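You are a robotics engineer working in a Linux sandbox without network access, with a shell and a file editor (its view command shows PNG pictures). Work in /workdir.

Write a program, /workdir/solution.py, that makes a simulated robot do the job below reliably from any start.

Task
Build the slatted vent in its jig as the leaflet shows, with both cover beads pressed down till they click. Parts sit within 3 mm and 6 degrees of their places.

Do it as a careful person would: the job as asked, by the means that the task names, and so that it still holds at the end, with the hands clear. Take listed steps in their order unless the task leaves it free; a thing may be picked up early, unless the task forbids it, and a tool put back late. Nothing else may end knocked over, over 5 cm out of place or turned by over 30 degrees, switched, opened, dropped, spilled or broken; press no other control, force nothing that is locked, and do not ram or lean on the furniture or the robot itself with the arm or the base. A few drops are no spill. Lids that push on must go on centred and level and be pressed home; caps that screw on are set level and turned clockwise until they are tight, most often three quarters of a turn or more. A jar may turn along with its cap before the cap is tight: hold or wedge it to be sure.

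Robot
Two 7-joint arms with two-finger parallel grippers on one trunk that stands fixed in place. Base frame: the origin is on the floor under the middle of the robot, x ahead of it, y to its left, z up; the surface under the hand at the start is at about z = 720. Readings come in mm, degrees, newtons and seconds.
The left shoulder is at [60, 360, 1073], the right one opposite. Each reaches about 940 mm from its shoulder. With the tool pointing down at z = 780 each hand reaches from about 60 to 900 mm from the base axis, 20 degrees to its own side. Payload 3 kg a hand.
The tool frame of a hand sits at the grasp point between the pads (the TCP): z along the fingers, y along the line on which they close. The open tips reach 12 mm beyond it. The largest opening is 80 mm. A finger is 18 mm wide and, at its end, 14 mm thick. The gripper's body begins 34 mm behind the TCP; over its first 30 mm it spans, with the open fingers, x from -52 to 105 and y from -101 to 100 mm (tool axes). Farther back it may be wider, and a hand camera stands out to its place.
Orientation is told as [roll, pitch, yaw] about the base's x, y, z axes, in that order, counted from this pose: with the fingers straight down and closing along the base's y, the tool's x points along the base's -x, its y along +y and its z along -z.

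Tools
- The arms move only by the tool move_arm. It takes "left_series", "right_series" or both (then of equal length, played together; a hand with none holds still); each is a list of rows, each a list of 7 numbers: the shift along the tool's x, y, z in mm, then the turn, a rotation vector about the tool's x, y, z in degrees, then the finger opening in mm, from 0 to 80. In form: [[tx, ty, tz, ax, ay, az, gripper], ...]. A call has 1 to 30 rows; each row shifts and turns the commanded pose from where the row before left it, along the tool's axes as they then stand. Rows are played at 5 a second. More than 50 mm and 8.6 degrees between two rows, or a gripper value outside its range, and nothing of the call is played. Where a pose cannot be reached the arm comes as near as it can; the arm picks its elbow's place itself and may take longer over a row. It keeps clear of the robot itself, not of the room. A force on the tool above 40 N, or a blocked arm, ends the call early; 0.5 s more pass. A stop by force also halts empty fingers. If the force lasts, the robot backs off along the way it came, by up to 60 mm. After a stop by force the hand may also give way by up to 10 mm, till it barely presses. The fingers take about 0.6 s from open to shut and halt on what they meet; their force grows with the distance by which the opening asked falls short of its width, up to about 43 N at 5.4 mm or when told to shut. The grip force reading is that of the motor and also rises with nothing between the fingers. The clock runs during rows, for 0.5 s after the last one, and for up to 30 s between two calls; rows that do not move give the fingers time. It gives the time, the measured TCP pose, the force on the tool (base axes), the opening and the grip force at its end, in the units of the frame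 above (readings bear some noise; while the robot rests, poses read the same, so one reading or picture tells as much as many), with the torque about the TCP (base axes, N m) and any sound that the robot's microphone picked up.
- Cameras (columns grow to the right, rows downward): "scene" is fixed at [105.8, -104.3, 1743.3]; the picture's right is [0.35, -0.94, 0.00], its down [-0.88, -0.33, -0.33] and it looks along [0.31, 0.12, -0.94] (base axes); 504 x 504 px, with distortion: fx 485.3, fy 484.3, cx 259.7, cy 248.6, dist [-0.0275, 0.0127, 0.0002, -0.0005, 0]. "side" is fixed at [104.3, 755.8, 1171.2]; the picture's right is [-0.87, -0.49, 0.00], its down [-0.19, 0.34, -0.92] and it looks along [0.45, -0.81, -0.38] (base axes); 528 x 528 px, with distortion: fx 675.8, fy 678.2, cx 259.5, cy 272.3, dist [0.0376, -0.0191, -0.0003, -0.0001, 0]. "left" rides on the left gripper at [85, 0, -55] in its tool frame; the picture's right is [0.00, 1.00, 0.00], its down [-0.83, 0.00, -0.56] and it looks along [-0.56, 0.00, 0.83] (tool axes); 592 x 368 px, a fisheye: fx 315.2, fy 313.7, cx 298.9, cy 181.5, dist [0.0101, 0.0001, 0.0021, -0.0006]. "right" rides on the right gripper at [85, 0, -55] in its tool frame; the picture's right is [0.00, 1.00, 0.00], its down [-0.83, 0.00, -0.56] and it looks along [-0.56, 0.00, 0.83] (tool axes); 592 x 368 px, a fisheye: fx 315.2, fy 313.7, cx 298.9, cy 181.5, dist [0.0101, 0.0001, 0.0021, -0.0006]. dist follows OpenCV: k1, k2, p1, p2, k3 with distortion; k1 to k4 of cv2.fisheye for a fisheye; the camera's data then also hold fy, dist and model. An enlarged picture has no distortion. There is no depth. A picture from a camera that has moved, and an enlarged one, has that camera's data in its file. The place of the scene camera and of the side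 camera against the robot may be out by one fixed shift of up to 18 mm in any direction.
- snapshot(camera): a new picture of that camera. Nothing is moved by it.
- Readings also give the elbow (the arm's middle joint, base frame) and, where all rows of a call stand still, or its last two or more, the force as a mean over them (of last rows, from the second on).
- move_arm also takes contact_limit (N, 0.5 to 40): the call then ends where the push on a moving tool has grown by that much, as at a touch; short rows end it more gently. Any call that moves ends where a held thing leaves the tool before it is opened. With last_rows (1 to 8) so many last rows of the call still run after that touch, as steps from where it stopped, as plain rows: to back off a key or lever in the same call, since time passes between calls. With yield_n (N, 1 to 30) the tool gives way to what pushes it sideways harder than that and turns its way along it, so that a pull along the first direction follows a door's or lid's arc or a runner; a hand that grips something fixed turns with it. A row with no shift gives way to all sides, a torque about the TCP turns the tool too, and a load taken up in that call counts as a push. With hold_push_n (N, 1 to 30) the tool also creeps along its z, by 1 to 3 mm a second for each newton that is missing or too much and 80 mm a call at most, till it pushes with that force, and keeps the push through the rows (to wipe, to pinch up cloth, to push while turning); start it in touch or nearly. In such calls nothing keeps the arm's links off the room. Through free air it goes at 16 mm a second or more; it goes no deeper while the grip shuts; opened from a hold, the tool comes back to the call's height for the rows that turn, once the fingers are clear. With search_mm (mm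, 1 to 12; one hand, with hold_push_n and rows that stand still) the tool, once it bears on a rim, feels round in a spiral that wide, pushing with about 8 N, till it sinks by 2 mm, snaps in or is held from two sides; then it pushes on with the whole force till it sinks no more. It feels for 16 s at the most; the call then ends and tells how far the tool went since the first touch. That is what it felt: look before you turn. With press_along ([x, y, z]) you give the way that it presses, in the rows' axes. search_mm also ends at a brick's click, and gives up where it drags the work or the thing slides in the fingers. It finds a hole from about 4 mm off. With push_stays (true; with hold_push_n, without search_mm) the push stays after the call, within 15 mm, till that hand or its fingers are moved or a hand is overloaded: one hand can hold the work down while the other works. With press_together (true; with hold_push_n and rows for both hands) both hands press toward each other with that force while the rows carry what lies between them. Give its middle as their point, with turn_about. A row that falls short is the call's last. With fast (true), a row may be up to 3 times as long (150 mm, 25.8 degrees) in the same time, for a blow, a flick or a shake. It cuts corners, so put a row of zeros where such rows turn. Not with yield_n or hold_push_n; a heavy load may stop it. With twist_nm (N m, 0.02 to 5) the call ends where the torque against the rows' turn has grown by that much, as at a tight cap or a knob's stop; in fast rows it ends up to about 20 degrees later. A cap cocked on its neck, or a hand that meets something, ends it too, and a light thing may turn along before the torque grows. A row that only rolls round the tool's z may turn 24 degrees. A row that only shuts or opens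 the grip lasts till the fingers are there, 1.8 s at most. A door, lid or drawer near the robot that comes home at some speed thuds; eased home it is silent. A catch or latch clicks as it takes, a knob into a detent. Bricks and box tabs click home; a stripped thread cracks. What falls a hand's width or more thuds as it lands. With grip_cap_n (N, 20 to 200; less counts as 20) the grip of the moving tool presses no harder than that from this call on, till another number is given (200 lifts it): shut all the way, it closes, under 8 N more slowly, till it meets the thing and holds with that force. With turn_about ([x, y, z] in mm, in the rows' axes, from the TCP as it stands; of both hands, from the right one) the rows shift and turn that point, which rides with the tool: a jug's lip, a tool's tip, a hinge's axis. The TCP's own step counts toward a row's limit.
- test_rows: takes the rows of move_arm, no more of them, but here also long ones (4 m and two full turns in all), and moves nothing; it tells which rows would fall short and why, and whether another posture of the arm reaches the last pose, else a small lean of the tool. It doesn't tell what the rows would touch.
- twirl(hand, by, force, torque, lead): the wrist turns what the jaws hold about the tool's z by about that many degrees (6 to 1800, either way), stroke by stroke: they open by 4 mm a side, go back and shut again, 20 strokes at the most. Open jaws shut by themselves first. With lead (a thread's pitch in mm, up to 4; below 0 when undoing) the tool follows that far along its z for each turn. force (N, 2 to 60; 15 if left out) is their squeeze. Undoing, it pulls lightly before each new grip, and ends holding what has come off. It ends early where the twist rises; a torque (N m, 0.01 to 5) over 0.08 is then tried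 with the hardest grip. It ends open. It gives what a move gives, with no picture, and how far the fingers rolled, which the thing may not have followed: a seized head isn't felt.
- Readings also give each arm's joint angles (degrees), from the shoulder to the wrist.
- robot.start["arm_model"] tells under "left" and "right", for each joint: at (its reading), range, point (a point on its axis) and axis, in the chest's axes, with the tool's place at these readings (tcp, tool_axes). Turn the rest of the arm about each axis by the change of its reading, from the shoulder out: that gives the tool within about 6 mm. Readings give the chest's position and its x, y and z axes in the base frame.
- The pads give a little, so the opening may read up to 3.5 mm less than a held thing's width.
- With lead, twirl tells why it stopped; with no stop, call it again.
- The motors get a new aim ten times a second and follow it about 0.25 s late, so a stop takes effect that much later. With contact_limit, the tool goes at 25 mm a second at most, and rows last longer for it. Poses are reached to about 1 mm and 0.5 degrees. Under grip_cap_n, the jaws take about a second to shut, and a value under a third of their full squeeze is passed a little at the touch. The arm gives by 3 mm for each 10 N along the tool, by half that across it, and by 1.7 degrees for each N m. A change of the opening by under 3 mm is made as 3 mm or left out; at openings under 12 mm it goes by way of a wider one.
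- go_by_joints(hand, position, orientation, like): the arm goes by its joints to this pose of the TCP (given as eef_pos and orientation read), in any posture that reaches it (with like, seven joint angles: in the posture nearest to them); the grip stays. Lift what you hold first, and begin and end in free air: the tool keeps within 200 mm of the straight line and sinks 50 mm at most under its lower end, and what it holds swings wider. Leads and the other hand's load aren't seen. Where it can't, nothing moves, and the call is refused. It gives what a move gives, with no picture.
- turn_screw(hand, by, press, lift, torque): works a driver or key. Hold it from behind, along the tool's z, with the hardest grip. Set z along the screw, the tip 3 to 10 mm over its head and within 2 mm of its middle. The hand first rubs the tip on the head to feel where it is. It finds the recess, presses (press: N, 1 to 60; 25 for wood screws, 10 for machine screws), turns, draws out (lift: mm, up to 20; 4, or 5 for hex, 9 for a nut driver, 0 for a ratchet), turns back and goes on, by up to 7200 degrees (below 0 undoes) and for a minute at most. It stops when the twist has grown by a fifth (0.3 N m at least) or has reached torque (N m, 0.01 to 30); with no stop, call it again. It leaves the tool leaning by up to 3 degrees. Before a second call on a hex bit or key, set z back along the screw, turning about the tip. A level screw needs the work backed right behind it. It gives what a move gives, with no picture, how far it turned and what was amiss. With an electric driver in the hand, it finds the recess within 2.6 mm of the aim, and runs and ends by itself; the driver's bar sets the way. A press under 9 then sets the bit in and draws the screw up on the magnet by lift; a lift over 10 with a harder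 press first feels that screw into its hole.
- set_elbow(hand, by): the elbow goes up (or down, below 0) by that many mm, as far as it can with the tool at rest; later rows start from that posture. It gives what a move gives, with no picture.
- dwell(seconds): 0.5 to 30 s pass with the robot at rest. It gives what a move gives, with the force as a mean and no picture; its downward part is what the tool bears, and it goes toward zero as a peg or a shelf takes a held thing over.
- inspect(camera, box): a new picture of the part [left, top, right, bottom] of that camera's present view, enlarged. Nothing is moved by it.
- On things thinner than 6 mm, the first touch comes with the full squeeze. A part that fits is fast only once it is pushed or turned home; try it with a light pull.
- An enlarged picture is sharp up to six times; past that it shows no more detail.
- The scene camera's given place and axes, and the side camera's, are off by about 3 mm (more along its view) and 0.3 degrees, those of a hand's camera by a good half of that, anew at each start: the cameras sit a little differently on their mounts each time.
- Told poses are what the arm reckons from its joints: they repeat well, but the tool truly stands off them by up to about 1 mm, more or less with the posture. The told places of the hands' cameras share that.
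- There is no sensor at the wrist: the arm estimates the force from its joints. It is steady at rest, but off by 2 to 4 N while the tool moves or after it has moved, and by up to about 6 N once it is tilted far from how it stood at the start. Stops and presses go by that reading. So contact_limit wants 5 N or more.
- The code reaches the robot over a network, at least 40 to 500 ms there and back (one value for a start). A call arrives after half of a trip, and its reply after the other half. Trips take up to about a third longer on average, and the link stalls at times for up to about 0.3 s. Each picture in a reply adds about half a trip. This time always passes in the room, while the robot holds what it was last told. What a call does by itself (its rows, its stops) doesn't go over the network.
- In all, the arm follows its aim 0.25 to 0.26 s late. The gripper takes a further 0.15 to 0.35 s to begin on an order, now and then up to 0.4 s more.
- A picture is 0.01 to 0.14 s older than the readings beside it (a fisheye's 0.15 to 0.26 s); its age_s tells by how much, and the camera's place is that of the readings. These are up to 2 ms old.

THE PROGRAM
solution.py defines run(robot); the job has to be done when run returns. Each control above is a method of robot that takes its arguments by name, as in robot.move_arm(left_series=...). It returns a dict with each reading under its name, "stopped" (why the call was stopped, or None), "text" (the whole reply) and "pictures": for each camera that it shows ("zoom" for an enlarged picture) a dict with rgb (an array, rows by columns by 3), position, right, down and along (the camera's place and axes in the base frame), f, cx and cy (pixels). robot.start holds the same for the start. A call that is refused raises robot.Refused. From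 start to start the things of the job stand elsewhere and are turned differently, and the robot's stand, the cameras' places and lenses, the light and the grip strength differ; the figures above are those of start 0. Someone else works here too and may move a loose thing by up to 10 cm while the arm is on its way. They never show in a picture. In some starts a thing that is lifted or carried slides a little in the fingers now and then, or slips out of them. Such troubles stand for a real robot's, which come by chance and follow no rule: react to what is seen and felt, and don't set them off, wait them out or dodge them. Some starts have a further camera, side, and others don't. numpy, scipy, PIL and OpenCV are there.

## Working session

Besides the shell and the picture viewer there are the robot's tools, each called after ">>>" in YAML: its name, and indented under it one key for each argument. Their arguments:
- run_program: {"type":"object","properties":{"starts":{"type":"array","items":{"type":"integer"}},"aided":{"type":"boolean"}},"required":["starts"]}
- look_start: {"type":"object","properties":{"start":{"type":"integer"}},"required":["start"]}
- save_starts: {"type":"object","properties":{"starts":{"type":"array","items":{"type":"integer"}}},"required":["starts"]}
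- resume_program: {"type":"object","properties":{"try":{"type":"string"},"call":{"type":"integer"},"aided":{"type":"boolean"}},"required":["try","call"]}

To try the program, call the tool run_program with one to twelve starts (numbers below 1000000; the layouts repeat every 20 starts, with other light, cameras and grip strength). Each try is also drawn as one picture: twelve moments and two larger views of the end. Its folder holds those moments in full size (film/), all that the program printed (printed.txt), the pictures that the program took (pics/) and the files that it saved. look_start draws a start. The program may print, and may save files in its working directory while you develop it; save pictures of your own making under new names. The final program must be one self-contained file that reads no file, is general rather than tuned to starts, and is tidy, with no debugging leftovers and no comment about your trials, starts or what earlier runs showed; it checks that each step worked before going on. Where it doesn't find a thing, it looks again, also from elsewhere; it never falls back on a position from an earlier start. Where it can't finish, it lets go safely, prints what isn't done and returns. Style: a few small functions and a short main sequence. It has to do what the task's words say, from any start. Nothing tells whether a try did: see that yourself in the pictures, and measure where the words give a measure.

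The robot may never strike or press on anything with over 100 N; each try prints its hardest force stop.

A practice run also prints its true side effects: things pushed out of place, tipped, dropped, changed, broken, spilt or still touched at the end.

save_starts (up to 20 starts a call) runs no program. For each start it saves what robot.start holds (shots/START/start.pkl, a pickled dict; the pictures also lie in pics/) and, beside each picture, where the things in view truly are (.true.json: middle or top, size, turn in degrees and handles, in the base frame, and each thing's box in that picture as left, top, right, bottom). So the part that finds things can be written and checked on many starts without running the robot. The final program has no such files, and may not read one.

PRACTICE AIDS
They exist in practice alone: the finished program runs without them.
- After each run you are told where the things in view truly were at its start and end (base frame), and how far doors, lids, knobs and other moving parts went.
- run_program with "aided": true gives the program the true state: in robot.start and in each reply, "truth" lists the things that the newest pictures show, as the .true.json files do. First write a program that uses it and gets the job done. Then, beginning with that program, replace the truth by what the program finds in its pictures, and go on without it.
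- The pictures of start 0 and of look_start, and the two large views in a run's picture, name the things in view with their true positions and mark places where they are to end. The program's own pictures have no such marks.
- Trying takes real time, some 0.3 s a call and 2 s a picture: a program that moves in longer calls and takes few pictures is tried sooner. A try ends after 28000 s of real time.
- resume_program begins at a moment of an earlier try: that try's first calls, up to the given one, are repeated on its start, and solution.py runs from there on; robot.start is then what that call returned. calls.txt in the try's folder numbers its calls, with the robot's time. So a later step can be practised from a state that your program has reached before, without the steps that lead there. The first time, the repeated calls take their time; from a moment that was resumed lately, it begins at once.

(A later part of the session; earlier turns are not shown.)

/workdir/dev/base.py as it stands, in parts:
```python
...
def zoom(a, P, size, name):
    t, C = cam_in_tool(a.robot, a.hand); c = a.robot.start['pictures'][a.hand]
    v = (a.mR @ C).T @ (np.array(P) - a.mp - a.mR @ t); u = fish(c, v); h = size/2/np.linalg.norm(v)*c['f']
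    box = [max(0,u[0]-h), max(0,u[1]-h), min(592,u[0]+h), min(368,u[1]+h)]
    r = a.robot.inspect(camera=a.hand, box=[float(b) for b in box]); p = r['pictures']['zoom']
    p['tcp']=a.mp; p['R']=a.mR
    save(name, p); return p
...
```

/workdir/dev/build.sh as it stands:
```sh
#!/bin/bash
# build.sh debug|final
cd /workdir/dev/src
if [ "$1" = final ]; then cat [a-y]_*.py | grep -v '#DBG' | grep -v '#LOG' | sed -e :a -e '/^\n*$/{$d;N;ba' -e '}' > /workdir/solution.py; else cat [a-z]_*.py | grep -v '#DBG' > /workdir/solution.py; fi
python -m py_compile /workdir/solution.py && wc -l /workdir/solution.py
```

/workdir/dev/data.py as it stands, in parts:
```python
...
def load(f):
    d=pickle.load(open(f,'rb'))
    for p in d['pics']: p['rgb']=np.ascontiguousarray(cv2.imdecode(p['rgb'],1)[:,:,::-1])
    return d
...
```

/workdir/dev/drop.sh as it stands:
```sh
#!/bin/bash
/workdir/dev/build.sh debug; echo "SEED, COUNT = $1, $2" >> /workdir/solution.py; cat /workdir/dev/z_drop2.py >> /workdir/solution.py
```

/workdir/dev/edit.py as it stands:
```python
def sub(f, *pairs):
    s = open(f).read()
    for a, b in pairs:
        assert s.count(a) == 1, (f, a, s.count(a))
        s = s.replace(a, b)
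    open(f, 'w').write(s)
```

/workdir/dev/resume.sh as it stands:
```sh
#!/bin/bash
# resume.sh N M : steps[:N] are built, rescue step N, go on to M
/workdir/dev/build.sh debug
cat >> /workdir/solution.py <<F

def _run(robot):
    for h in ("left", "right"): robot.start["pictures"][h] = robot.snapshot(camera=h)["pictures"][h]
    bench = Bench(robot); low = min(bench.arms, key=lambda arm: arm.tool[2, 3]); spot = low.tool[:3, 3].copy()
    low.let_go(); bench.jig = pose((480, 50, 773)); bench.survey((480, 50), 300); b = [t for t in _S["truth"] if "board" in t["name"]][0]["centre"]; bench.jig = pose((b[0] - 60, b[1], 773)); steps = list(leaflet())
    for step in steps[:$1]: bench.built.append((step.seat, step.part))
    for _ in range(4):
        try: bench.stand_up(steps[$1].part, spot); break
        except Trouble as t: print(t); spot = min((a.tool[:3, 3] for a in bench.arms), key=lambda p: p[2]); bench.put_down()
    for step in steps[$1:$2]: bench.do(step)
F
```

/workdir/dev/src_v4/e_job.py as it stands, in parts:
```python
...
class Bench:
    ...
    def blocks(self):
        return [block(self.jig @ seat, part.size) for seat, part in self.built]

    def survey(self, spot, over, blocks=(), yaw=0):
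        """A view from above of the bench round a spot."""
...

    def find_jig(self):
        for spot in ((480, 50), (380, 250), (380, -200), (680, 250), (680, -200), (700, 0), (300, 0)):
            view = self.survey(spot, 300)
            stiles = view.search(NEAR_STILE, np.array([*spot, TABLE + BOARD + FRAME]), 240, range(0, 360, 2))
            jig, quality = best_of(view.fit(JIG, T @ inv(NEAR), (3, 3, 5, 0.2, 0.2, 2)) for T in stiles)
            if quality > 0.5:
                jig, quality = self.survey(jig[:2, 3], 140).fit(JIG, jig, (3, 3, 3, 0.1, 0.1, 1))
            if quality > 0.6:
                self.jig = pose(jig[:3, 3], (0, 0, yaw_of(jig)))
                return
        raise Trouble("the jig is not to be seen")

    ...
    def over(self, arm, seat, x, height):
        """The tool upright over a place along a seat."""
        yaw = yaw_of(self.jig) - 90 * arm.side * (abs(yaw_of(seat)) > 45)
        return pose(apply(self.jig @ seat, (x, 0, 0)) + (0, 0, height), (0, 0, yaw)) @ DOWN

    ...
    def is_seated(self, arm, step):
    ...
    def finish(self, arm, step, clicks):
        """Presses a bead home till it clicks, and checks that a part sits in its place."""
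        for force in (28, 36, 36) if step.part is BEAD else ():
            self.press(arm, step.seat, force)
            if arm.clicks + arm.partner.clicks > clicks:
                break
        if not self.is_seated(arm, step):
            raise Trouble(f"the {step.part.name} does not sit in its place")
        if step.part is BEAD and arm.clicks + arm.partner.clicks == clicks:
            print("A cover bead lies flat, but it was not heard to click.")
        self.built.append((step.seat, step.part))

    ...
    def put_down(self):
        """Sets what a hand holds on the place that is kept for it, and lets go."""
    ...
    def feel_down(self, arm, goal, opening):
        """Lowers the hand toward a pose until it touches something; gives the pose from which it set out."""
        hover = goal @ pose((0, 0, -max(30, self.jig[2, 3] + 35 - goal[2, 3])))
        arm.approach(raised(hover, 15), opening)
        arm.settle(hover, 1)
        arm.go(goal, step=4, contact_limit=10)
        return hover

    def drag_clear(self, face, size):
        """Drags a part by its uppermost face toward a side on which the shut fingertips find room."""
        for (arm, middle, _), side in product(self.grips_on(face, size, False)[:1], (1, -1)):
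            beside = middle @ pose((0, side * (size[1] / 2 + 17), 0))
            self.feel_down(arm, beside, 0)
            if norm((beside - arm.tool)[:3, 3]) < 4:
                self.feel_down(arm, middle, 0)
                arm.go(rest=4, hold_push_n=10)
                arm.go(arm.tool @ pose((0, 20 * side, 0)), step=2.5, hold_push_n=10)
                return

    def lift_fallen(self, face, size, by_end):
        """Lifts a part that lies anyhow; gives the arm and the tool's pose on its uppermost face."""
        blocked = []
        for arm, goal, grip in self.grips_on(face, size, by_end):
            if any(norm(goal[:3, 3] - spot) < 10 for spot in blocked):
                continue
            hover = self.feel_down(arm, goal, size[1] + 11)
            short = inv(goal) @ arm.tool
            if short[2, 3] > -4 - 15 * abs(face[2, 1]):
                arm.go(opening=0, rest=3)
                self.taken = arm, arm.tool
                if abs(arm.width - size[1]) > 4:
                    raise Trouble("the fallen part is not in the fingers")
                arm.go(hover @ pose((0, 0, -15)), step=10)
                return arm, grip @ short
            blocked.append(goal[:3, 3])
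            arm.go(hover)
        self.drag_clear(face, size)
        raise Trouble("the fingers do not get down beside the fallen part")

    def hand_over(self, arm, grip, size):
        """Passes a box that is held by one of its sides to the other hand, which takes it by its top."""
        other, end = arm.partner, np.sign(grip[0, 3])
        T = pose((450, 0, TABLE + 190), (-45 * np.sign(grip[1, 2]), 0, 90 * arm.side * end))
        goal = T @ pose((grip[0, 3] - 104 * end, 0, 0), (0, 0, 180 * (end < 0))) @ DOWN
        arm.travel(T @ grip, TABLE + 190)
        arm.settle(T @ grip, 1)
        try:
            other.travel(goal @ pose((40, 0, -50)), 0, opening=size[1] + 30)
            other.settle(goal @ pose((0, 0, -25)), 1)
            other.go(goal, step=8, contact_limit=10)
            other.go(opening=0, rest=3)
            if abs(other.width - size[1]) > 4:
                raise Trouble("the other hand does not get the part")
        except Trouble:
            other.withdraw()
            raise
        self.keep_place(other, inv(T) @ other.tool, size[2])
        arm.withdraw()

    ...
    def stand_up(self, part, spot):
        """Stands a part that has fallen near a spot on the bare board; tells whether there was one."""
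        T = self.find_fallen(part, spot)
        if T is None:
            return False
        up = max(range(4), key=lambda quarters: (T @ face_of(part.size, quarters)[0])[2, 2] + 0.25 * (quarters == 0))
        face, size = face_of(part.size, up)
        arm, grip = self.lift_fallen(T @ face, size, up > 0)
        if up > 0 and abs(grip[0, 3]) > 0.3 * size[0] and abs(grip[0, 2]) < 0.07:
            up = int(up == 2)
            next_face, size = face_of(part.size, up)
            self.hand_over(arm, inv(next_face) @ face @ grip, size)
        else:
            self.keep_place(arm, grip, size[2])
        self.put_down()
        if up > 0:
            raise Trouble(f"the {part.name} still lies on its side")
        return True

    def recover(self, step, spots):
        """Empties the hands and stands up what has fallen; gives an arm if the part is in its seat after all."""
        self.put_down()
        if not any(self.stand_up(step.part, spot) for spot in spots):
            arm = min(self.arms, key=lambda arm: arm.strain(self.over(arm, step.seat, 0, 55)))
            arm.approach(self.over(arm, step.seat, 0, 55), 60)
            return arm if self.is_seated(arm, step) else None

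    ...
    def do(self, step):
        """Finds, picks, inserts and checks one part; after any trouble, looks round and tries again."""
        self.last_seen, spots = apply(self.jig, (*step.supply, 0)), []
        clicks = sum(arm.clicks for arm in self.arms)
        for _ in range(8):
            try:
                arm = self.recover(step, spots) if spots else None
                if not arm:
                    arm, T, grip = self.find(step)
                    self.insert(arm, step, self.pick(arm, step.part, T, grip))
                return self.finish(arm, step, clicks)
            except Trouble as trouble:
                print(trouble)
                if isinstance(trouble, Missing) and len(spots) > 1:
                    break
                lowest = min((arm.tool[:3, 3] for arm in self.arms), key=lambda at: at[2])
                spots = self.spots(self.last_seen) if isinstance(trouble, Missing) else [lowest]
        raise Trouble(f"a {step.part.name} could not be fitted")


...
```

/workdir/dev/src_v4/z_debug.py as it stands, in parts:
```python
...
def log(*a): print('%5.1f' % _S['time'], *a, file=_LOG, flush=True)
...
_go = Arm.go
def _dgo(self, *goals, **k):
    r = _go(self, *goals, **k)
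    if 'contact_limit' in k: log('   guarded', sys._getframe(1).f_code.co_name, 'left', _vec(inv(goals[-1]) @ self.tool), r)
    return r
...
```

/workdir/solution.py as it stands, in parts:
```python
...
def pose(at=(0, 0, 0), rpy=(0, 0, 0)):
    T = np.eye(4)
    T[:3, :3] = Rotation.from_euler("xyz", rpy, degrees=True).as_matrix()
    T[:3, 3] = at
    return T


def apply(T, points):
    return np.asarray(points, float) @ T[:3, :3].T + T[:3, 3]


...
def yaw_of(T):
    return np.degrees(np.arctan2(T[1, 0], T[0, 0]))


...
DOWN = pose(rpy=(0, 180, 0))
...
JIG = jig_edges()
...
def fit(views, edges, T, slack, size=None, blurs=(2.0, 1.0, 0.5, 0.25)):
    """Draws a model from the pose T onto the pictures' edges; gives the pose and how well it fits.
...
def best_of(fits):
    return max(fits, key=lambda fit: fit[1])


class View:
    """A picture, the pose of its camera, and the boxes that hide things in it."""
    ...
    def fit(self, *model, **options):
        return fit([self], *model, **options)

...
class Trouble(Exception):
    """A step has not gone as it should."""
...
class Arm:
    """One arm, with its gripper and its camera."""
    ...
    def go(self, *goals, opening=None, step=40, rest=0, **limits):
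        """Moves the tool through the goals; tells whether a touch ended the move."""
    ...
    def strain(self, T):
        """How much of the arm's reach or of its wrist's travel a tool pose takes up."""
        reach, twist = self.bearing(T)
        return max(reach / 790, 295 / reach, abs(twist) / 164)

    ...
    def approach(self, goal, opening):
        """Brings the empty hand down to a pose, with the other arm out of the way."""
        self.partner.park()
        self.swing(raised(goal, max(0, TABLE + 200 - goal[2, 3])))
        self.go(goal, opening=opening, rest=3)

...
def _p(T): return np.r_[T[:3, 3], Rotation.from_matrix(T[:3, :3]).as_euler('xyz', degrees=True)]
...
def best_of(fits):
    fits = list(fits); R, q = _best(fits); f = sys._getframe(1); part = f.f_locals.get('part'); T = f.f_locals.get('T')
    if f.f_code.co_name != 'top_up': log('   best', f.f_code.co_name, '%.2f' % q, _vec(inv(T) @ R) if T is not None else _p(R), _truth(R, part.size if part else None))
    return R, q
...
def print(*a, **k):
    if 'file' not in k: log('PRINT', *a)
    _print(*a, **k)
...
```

View /workdir/dev/v.png

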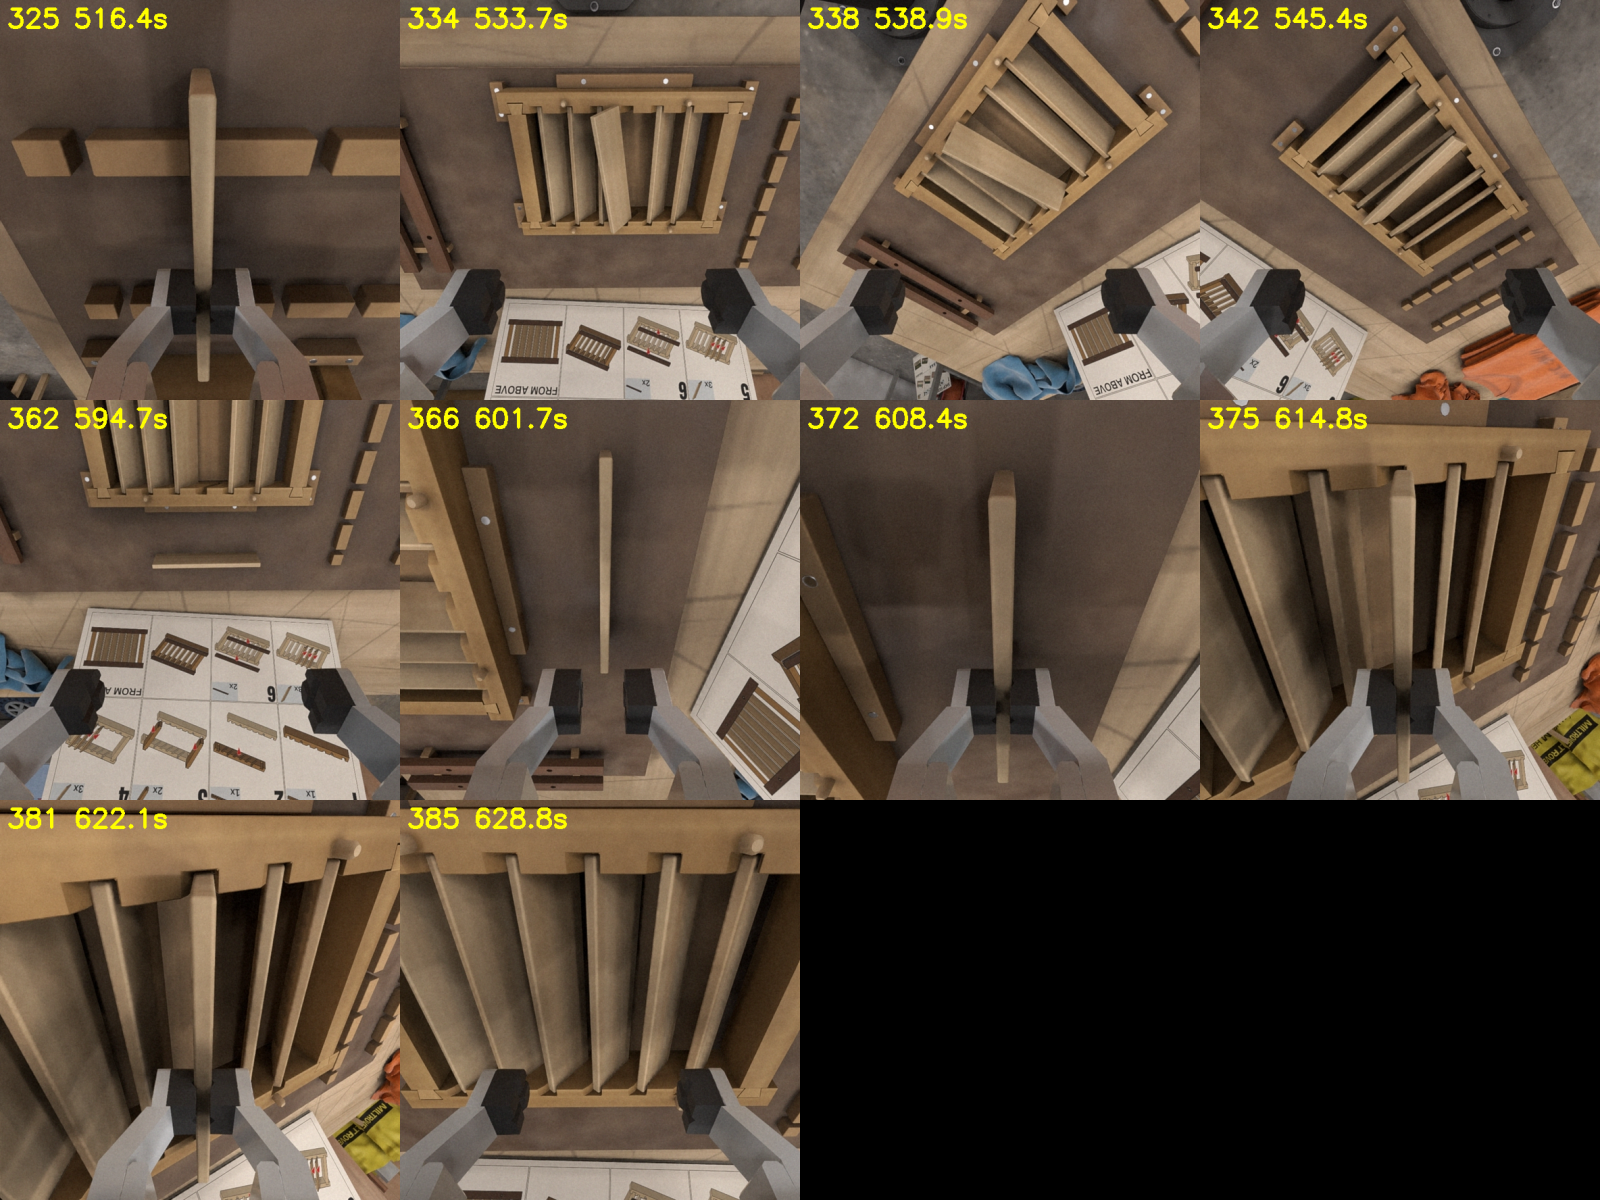

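```bash
cd /workdir/dev; ./build.sh final; cp ../solution.py cur.py; cat > g7.py <<'E'
import sys, glob, pickle, numpy as np, cv2, time
import cur as S
from numpy.linalg import inv, norm
from itertools import product
from multiprocessing import Pool
np.set_printoptions(precision=2, suppress=True, linewidth=200)
def one(f):
    d = pickle.load(open(f, 'rb'))
    if d.get('jig') is None or not d['truth'] or 'built' not in d: return
    aim = S.apply(d['tool'], (0, 0, 0)); h = aim[2] - 773
    spot = S.apply(d['tool'], (-0.3 * 200, 0, 200))
    if h > 215 or norm((spot - d['jig'][:3, 3])[:2]) > 70 or abs(S.yaw_of(d['tool'] @ S.DOWN)) > 20 or len(d['blocks']) < 8: return
    near = [t for t in d['truth'] if 'near' in t['name']]
    if not near or near[0]['tilt']: return
    p = dict(d['pics'][0]); p['rgb'] = cv2.imdecode(p['rgb'], 1)[:, :, ::-1]
    v = S.View(p, d['eye'], list(d['blocks'])); t = time.time()
    start = d['jig'] @ S.pose((4, -5, 0), (0, 0, 0.7))
    J, q = S.best_of(v.fit(S.JIG, start @ S.pose((x, y, 0)), (3, 3, 0.5, .1, .1, 1)) for x, y in product((0, -6, 6), repeat=2))
    return f[14:37], len(d['built']) - 1, round(q, 2), (J[:3, 3] - near[0]['centre'] - (75, 0, 14)).round(1), round(S.yaw_of(J), 2), round(time.time() - t, 1)
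if __name__ == '__main__':
    with Pool(2) as P: R = [r for r in P.map(one, sorted(glob.glob('/workdir/runs/02[2-8]*/v*_survey.pkl'))) if r]
    for r in sorted(R, key=lambda r: r[1]): print(*r)
E
OMP_NUM_THREADS=1 python g7.py
```

```text
898 /workdir/solution.py
023_start200/v067_surve 2 0.87 [ 0.1 -0.4  0.2] 0.03 0.4
023_start200/v116_surve 2 0.87 [-0.2 -0.1  0.1] 0.12 0.3
023_start200/v169_surve 2 0.86 [ 0.3 -0.2  0. ] 0.02 0.2
023_start200/v218_surve 2 0.87 [ 0.2 -0.   0.2] 0.04 0.3
023_start200/v270_surve 2 0.87 [ 0.2 -0.3  0.1] 0.07 0.3
023_start200/v323_surve 2 0.88 [ 0.1 -0.1  0.2] 0.04 0.3
023_start215/v020_surve 2 0.9 [-0.1  0.3  0.7] 0.06 0.4
028_start215/v033_surve 3 0.84 [-0.6  0.2  1. ] 0.02 0.3
028_start221/v041_surve 3 0.86 [-0.3 -0.9  0.2] -0.06 0.3
022_start209/v057_surve 4 0.85 [-0.2  0.8  0.2] 0.13 0.3
022_start203/v057_surve 6 0.71 [-0.4 -1.  -0.2] -0.29 0.3
028_start200/v063_surve 6 0.83 [-0.1  0.   0.4] 0.01 0.3
028_start215/v063_surve 6 0.81 [-0.8  0.9  0.7] 0.15 0.3
028_start229/v048_surve 6 0.79 [1.2 0.3 0.3] -0.23 0.3
028_start229/v061_surve 6 0.75 [ 0.9 -0.6  0.5] -0.11 0.3
028_start229/v076_surve 6 0.75 [ 0.9 -0.6  0.5] -0.14 0.4
028_start229/v091_surve 6 0.75 [ 1.2 -0.2  0.3] -0.15 0.3
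028_start229/v106_surve 6 0.73 [ 1.4 -0.5 -0.4] -0.18 0.3
023_start202/v078_surve 7 0.79 [0.9 0.  0.8] 0.03 0.3
023_start202/v107_surve 7 0.8 [1.  0.5 1. ] 0.33 0.3
023_start202/v125_surve 7 0.79 [0.7 0.6 0.9] 0.28 0.3
023_start208/v064_surve 7 0.75 [ 0.8 -0.9  0.9] -0.09 0.3
022_start203/v078_surve 8 0.81 [0.9 0.4 0.9] -0.02 0.4
028_start224/v072_surve 8 0.85 [ 0.3 -0.5  0.6] -0.0 0.3
028_start224/v081_surve 8 0.74 [-1.   0.3  0. ] 0.01 0.3
028_start224/v093_surve 8 0.75 [-0.6 -0.2  0.5] -0.01 0.3
028_start224/v098_surve 8 0.73 [-0.4 -0.1  0.3] 0.0 0.3
022_start201/v078_surve 9 0.56 [-0.9 -0.8  0.2] -0.17 0.3
023_start210/v095_surve 10 0.8 [ 0.2 -0.2 -0.2] 0.05 0.3
```

```bash
cd /workdir/dev/src; PYTHONPATH=.. python - <<'E'
from edit import sub
sub('e_job.py',
('''    def find_jig(self):
''', '''    def measure_jig(self, jig, blocks=()):
        """Looks closely at where the jig seems to be, and keeps its pose if it is there."""
        view = self.survey(jig[:2, 3], 140, blocks)
        jig, quality = best_of(view.fit(JIG, jig @ pose((x, y, 0)), (3, 3, 3, 0.1, 0.1, 1))
                               for x, y in product((0, -6, 6), repeat=2))
        if quality > 0.6:
            self.jig = pose(jig[:3, 3], (0, 0, yaw_of(jig)))

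    def find_jig(self):
'''),
('''                jig, quality = self.survey(jig[:2, 3], 140).fit(JIG, jig, (3, 3, 3, 0.1, 0.1, 1))
            if quality > 0.6:
                self.jig = pose(jig[:3, 3], (0, 0, yaw_of(jig)))
                return
''', '''                self.measure_jig(jig)
            if self.jig is not None:
                return
'''),
("for force in (28, 36, 36) if", "for force in (24, 32, 36) if"),
('''            if norm((beside - arm.tool)[:3, 3]) < 4:
                self.feel_down(arm, middle, 0)
                arm.go(rest=4, hold_push_n=10)
                arm.go(arm.tool @ pose((0, 20 * side, 0)), step=2.5, hold_push_n=10)
                return
''', '''            if norm((beside - arm.tool)[:3, 3]) < 4:
                self.feel_down(arm, middle, 0)
                if abs(apply(inv(face) @ arm.tool, (0, 0, 12))[2]) < 4:
                    arm.go(rest=4, hold_push_n=10)
                    arm.go(arm.tool @ pose((0, 20 * side, 0)), step=2.5, hold_push_n=10)
                raise Trouble("the fallen part lay too close to something to be gripped")
'''),
('''"""Lifts a part that lies anyhow; gives the arm and the tool's pose on its uppermost face."""''',
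 '''"""Lifts a part that lies anyhow; gives the arm and the tool's pose on its uppermost face, if there is room."""'''),
('''        self.drag_clear(face, size)
        raise Trouble("the fingers do not get down beside the fallen part")
''', '''        self.drag_clear(face, size)
        return None, None
'''),
('''"""Stands a part that has fallen near a spot on the bare board; tells whether there was one."""''',
 '''"""Stands a part that has fallen near a spot on the bare board; tells whether one could be had."""'''),
('''        if up > 0 and abs(grip[0, 3])''', '''        if not arm:
            return False
        if up > 0 and abs(grip[0, 3])'''),
('''        self.put_down()
        if not any(self.stand_up(step.part, spot) for spot in spots):
            arm = min(self.arms, key=lambda arm: arm.strain(self.over(arm, step.seat, 0, 55)))
            arm.approach(self.over(arm, step.seat, 0, 55), 60)
            return arm if self.is_seated(arm, step) else None
''', '''        self.put_down()
        if len(spots) == 1 and norm((self.lowest_hand() - spots[0])[:2]) > 80:
            spots = [self.lowest_hand(), *spots]
        self.measure_jig(self.jig, self.blocks())
        if any(self.stand_up(step.part, spot) for spot in spots):
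            self.measure_jig(self.jig, self.blocks())
            return None
        arm = min(self.arms, key=lambda arm: arm.strain(self.over(arm, step.seat, 0, 55)))
        arm.approach(self.over(arm, step.seat, 0, 55), 60)
        return arm if self.is_seated(arm, step) else None
'''),
('''    def recover(self, step, spots):
''', '''    def lowest_hand(self):
        return min((arm.tool[:3, 3] for arm in self.arms), key=lambda at: at[2])

    def recover(self, step, spots):
'''),
('''                lowest = min((arm.tool[:3, 3] for arm in self.arms), key=lambda at: at[2])
                spots = self.spots(self.last_seen) if isinstance(trouble, Missing) else [lowest]
''', '''                spots = self.spots(self.last_seen) if isinstance(trouble, Missing) else [self.lowest_hand()]
'''))
sub('z_debug.py', ("    r = _go(self, *goals, **k)\n    if 'contact_limit' in k: log('   guarded', sys._getframe(1).f_code.co_name,", "    r = _go(self, *goals, **k); who = sys._getframe(1).f_code.co_name\n    if 'contact_limit' in k: log('   guarded', sys._getframe(2).f_code.co_name if who == '_dropping_go' else who,"))
E
cd ..; ./build.sh final; awk '{ if (length($0) > 120) print NR": "length($0) }' ../solution.py; sed -n '/def do(self/,$p' ../solution.py; sed -n 236,252p ../runs/028_start229/calls.txt | tr '\n' ';'; ls ../runs/028_start229/film
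```

```text
915 /workdir/solution.py
    def do(self, step):
        """Finds, picks, inserts and checks one part; after any trouble, looks round and tries again."""
        self.last_seen, spots = apply(self.jig, (*step.supply, 0)), []
        clicks = sum(arm.clicks for arm in self.arms)
        for _ in range(8):
            try:
                arm = self.recover(step, spots) if spots else None
                if not arm:
                    arm, T, grip = self.find(step)
                    self.insert(arm, step, self.pick(arm, step.part, T, grip))
                return self.finish(arm, step, clicks)
            except Trouble as trouble:
                print(trouble)
                if isinstance(trouble, Missing) and len(spots) > 1:
                    break
                spots = self.spots(self.last_seen) if isinstance(trouble, Missing) else [self.lowest_hand()]
        raise Trouble(f"a {step.part.name} could not be fitted")


def run(robot):
    bench, steps = Bench(robot), list(leaflet())
    try:
        bench.find_jig()
        for step in steps:
            bench.do(step)
        print("The vent is built.")
    except (Trouble, robot.Refused) as trouble:
        print(f"{trouble}. Not fitted:", ", ".join(step.part.name for step in steps[len(bench.built) - 1:]))
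    for wind_up in (bench.put_down, *(arm.park for arm in bench.arms)):
        with suppress(Trouble, robot.Refused):
            wind_up()
236 402.5 s move_arm;237 404.3 s move_arm;238 406.1 s move_arm;239 410.4 s move_arm;240 411.4 s move_arm;241 416.3 s move_arm;242 417.6 s move_arm;243 418.6 s move_arm;244 420.3 s move_arm;245 422.1 s move_arm;246 423.9 s move_arm;247 425.1 s move_arm;248 426.5 s move_arm;249 427.5 s move_arm;250 429.8 s go_by_joints;251 433.6 s move_arm;252 434.6 s move_arm;00_0s.png
01_36s.png
02_85s.png
03_128s.png
04_181s.png
05_254s.png
06_399s.png
07_551s.png
08_686s.png
09_804s.png
10_989s.png
11_1113s.png
```

```bash
cd /workdir/dev; ./resume.sh 6 7; cat >> ../solution.py <<'E'

_wd = Arm.withdraw
def _wd2(self):
    for c in ('left', 'right'): self.robot.snapshot(camera=c)
    log('HANDOVER widths', self.width, self.partner.width, _p(self.tool @ DOWN), _p(self.partner.tool @ DOWN), _S['r']['left_joint angles'], _S['r']['right_joint angles'])
    _wd(self)
Arm.withdraw = _wd2
E
grep -n 'DROP 6' -B3 -A3 ../runs/028_start229/log.txt | cut -c1-90; sed -n 205,213p ../runs/028_start229/calls.txt | tr '\n' ';'
```

```text
1000 /workdir/solution.py
171-339.4    guarded _dropping_go left [-0.15 -0.3  -1.15  0.2  -0.1   0.03] False
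172-341.2 LOOK v047 call 205 pick l w 5.2 [571.  325.1 775.1  -0.2  -0.1 -90.1] [-42  38  
173-341.2    best pick 0.85 [-0.18 -0.34  0.37 -0.   -0.04 -0.05] | slat est-true [-0.   0
174:348.7 PRINT DROP 6 carry 10
175-356.4 LOOK v048 call 214 survey l w 79.5 [446.5 141.4 973.3   0.1   0.2  -0. ] [  5 -1
176-361.6 LOOK v049 call 218 survey l w 79.5 [467.  186.2 973.8   0.    0.  -50.1] [ 23 -1
177-368.0 LOOK v050 call 222 survey l w 79.5 [467.3  94.9 972.2  -0.1  -0.1  49.9] [-43 -1
205 341.5 s inspect;206 343.5 s move_arm;207 346.9 s move_arm;208 348.7 s move_arm;209 350.5 s move_arm;210 351.7 s move_arm;211 352.9 s move_arm;212 354.8 s go_by_joints;213 356.4 s move_arm;
```

>>> resume_program:
  try: "028_start229"
  call: 208
  aided: true

```text
start 229: the program crashed; ended at 1379 s after 621 calls; force stops 0; side effects: none; picture: runs/029_start229/film.png
truly, at the start (base frame, mm): far vent stile middle [660.0, 90.0, 759.0], turned -90.0 degrees; dovetailed rail middle [550.0, -305.0, 738.0], turned -38.0 degrees; dovetailed rail middle [587.0, -119.0, 755.0], turned -91.0 degrees; vent slat middle [445.0, 325.0, 754.0], turned 0.0 degrees; vent slat middle [487.0, 325.0, 754.0], turned 0.0 degrees; vent slat middle [529.0, 325.0, 754.0], turned 0.0 degrees; vent slat middle [571.0, 325.0, 754.0], turned 0.0 degrees; vent slat middle [613.0, 325.0, 754.0], turned 0.0 degrees; vent slat middle [655.0, 325.0, 754.0], turned 0.0 degrees; walnut cover bead middle [540.0, -168.0, 753.0], turned 0.0 degrees; walnut cover bead middle [540.0, -215.0, 753.0], turned 0.0 degrees; near vent stile middle [425.0, 90.0, 759.0], turned -90.0 degrees; vent kit board middle [560.0, 90.0, 734.0], turned -90.0 degrees; vent leaflet middle [851.0, 182.0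, 853.0], turned -87.0 degrees
truly, at the end (base frame, mm): far vent stile middle [579.0, 102.0, 759.0], turned -91.0 degrees; dovetailed rail middle [505.0, 212.0, 755.0], turned -91.0 degrees; dovetailed rail middle [503.0, -4.0, 755.0], turned -91.0 degrees; vent slat middle [499.0, 150.0, 763.0], turned 46.0 degrees; vent slat middle [494.0, 351.0, 754.0], turned -1.0 degrees; vent slat middle [505.0, 176.0, 761.0], turned 88.0 degrees; vent slat middle [505.0, 147.0, 752.0], turned -102.0 degrees; vent slat middle [503.0, 59.0, 756.0], turned 89.0 degrees; vent slat middle [503.0, 89.0, 757.0], turned 89.0 degrees; walnut cover bead middle [540.0, -155.0, 753.0], turned -1.0 degrees; walnut cover bead middle [539.0, -202.0, 753.0], turned -1.0 degrees; vent kit board middle [564.0, 103.0, 734.0], turned -91.0 degrees; near vent stile middle [428.0, 106.0, 759.0], turned -91.0 degrees; vent leaflet middle [851.0, 182.0, 853.0], turned -87.0 degrees
the other hand does not get the part
the slat does not sit in its place
the slat does not go in
the slat does not go in
the fallen part is not in the fingers
the slat does not go in
the slat does not go in
the slat does not sit in its place
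the fallen part is not in the fingers
Traceback (most recent call last):
  File "solution.py", line 998, in run
    try: _run(_Robot(robot))
         ~~~~^^^^^^^^^^^^^^^
  File "solution.py", line 1010, in _run
    for step in steps[6:7]: bench.do(step)
                            ~~~~~~~~^^^^^^
  File "solution.py", line 905, in do
    raise Trouble(f"a {step.part.name} could not be fitted")
<run_path>.Trouble: a slat could not be fitted
```

```bash
cd /workdir/runs/029_start229; grep -n 'HANDOVER\|hand_over\|STRAY\|REACH\|feel_down' log.txt | sed -e 's/  */ /g' | cut -c1-260 | head -8; ls pics | grep -v zoom | grep png | tr '\n' ' '; python - <<'E'
import cv2, glob, numpy as np
fs = [f for f in sorted(glob.glob('pics/*.png')) if 'left' in f or 'right' in f]
ims = [cv2.imread(f) for f in fs[-2:]]
z = [cv2.resize(cv2.imread(f), (592, 592)) for f in sorted(glob.glob('pics/*zoom.png'))[3:5]]
cv2.imwrite('/workdir/dev/v.png', np.vstack([np.hstack(ims), np.hstack(z)]))
E
```

```text
8:377.0 STRAY slat views 5 spot [506. 141. 835.] -> [513. 150. 764. -82. -11. -34.] | slat est-true [1.3 0.4 1.6] tilt 82 TRUTH [([502.0, 135.0, 760.0], 0.0, 82)]
10:395.6 guarded feel_down left [ 0.22 -0.49 -31.14 0.17 -0.18 -0.12] True
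11:410.9 guarded feel_down left [ 0.58 -0. 0.48 -0.19 0.3 -0.03] False
12:428.2 guarded hand_over left [ 0.36 1.06 -4.03 -1. -0.28 -0.14] False
13:430.0 HANDOVER widths 0.0 33.7 [453.4 53.3 911.9 -44.2 0.2 -89.9] [431.1 -51.9 904.1 -44.8 0.2 89.5] [26.4, 26.6, 3.9, 106.5, 18.9, 86.9, -67.3] [-8.8, 4.7, 51.7, 147.1, -101.1, 32.3, 42.8]
22:470.8 STRAY slat views 9 spot [431. -52. 904.] -> None TRUTH [([502.0, 136.0, 760.0], 0.0, 82)]
54:545.4 STRAY slat views 19 spot [500. 154. 825.] -> None TRUTH [([501.0, 154.0, 770.0], 90.0, 42), ([501.0, 135.0, 759.0], -36.0, 90)]
133:691.0 STRAY slat views 35 spot [488. 325. 812.] -> None TRUTH [([501.0, 163.0, 760.0], 90.0, 42), ([500.0, 133.0, 752.0], -101.0, 101)]
247_left.png 248_right.png 294_left.png 295_right.png 
```

View /workdir/dev/v.png

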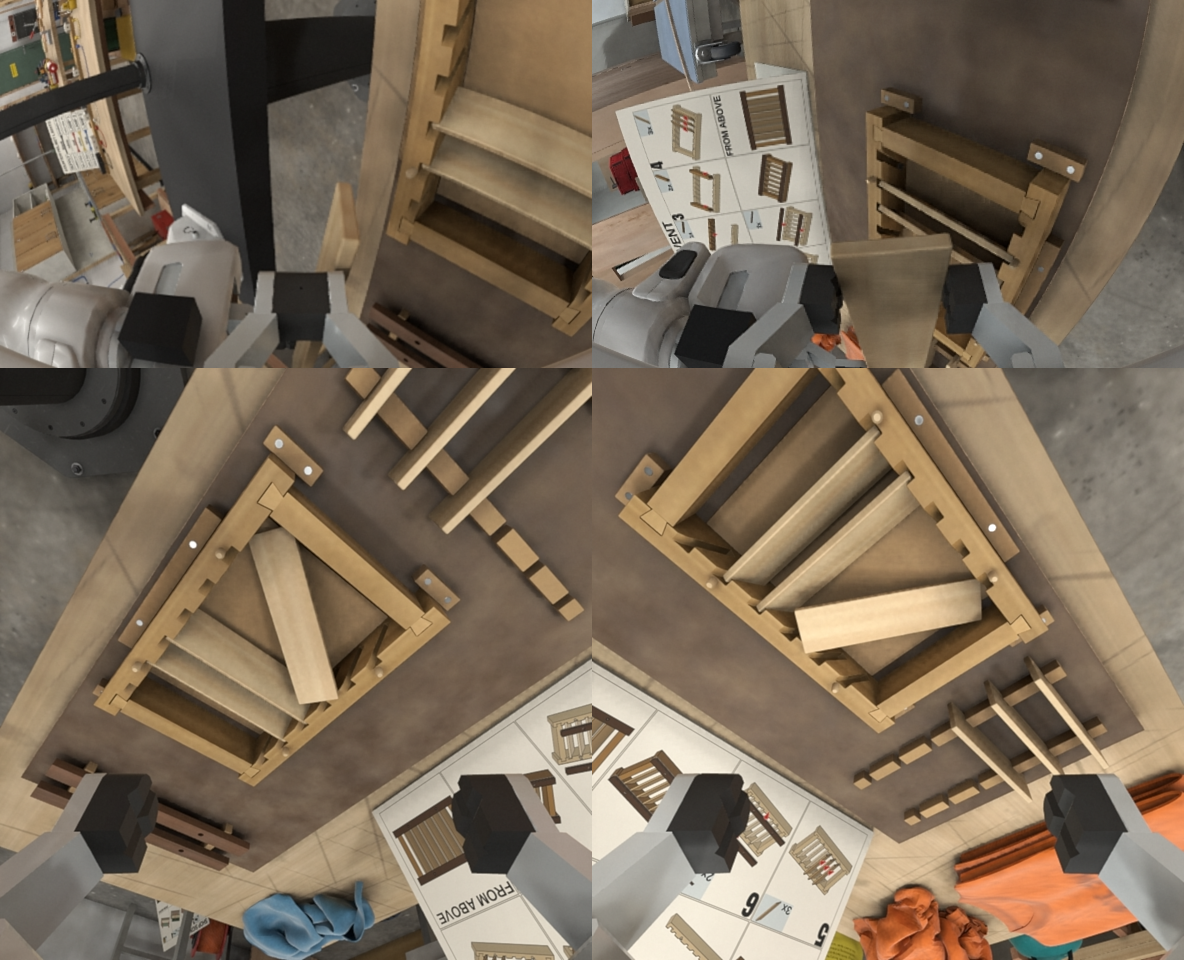

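```bash
cd /workdir/dev/src; sed -i 's/other.travel(goal @ pose((40, 0, -50)), 0, opening=size\[1\] + 30)/other.travel(goal @ pose((40, 0, -50)), 0, opening=80)/' e_job.py; grep -c 'opening=80)' e_job.py; cd ..; python - <<'E'
from edit import sub
sub('resume.sh', ("    for step in steps[$1:$2]: bench.do(step)\n", "    try:\n        for step in steps[$1:$2]: bench.do(step)\n    except Trouble as t: print(t)\n"))
E
./resume.sh 6 7
```

```text
1
1000 /workdir/solution.py
```

>>> resume_program:
  try: "028_start229"
  call: 208
  aided: true

```text
start 229: the program ran to its end; ended at 489 s after 79 calls; force stops 0; side effects: none; picture: runs/030_start229/film.png
truly, at the start (base frame, mm): far vent stile middle [660.0, 90.0, 759.0], turned -90.0 degrees; dovetailed rail middle [550.0, -305.0, 738.0], turned -38.0 degrees; dovetailed rail middle [587.0, -119.0, 755.0], turned -91.0 degrees; vent slat middle [445.0, 325.0, 754.0], turned 0.0 degrees; vent slat middle [487.0, 325.0, 754.0], turned 0.0 degrees; vent slat middle [529.0, 325.0, 754.0], turned 0.0 degrees; vent slat middle [571.0, 325.0, 754.0], turned 0.0 degrees; vent slat middle [613.0, 325.0, 754.0], turned 0.0 degrees; vent slat middle [655.0, 325.0, 754.0], turned 0.0 degrees; walnut cover bead middle [540.0, -168.0, 753.0], turned 0.0 degrees; walnut cover bead middle [540.0, -215.0, 753.0], turned 0.0 degrees; near vent stile middle [425.0, 90.0, 759.0], turned -90.0 degrees; vent kit board middle [560.0, 90.0, 734.0], turned -90.0 degrees; vent leaflet middle [851.0, 182.0, 853.0], turned -87.0 degrees
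truly, at the end (base frame, mm): far vent stile middle [576.0, 90.0, 759.0], turned -90.0 degrees; dovetailed rail middle [500.0, 198.0, 755.0], turned -90.0 degrees; dovetailed rail middle [500.0, -18.0, 755.0], turned -90.0 degrees; vent slat middle [445.0, 325.0, 754.0], turned 0.0 degrees; vent slat middle [487.0, 325.0, 754.0], turned 0.0 degrees; vent slat middle [500.0, 165.0, 756.0], turned 90.0 degrees; vent slat middle [661.0, 91.0, 754.0], turned 0.0 degrees; vent slat middle [500.0, 45.0, 756.0], turned 90.0 degrees; vent slat middle [501.0, 75.0, 756.0], turned 90.0 degrees; walnut cover bead middle [540.0, -168.0, 753.0], turned 0.0 degrees; walnut cover bead middle [540.0, -215.0, 753.0], turned 0.0 degrees; near vent stile middle [425.0, 91.0, 759.0], turned -90.0 degrees; vent kit board middle [560.0, 90.0, 734.0], turned -90.0 degrees; vent leaflet middle [851.0, 182.0, 853.0], turned -87.0 degrees
calls 79 pics 11 sim 488 real 103
```

```bash
cd /workdir/dev; rm -rf src_v5; cp -r src src_v5; ./drop.sh 2 4
```

```text
1000 /workdir/solution.py
```

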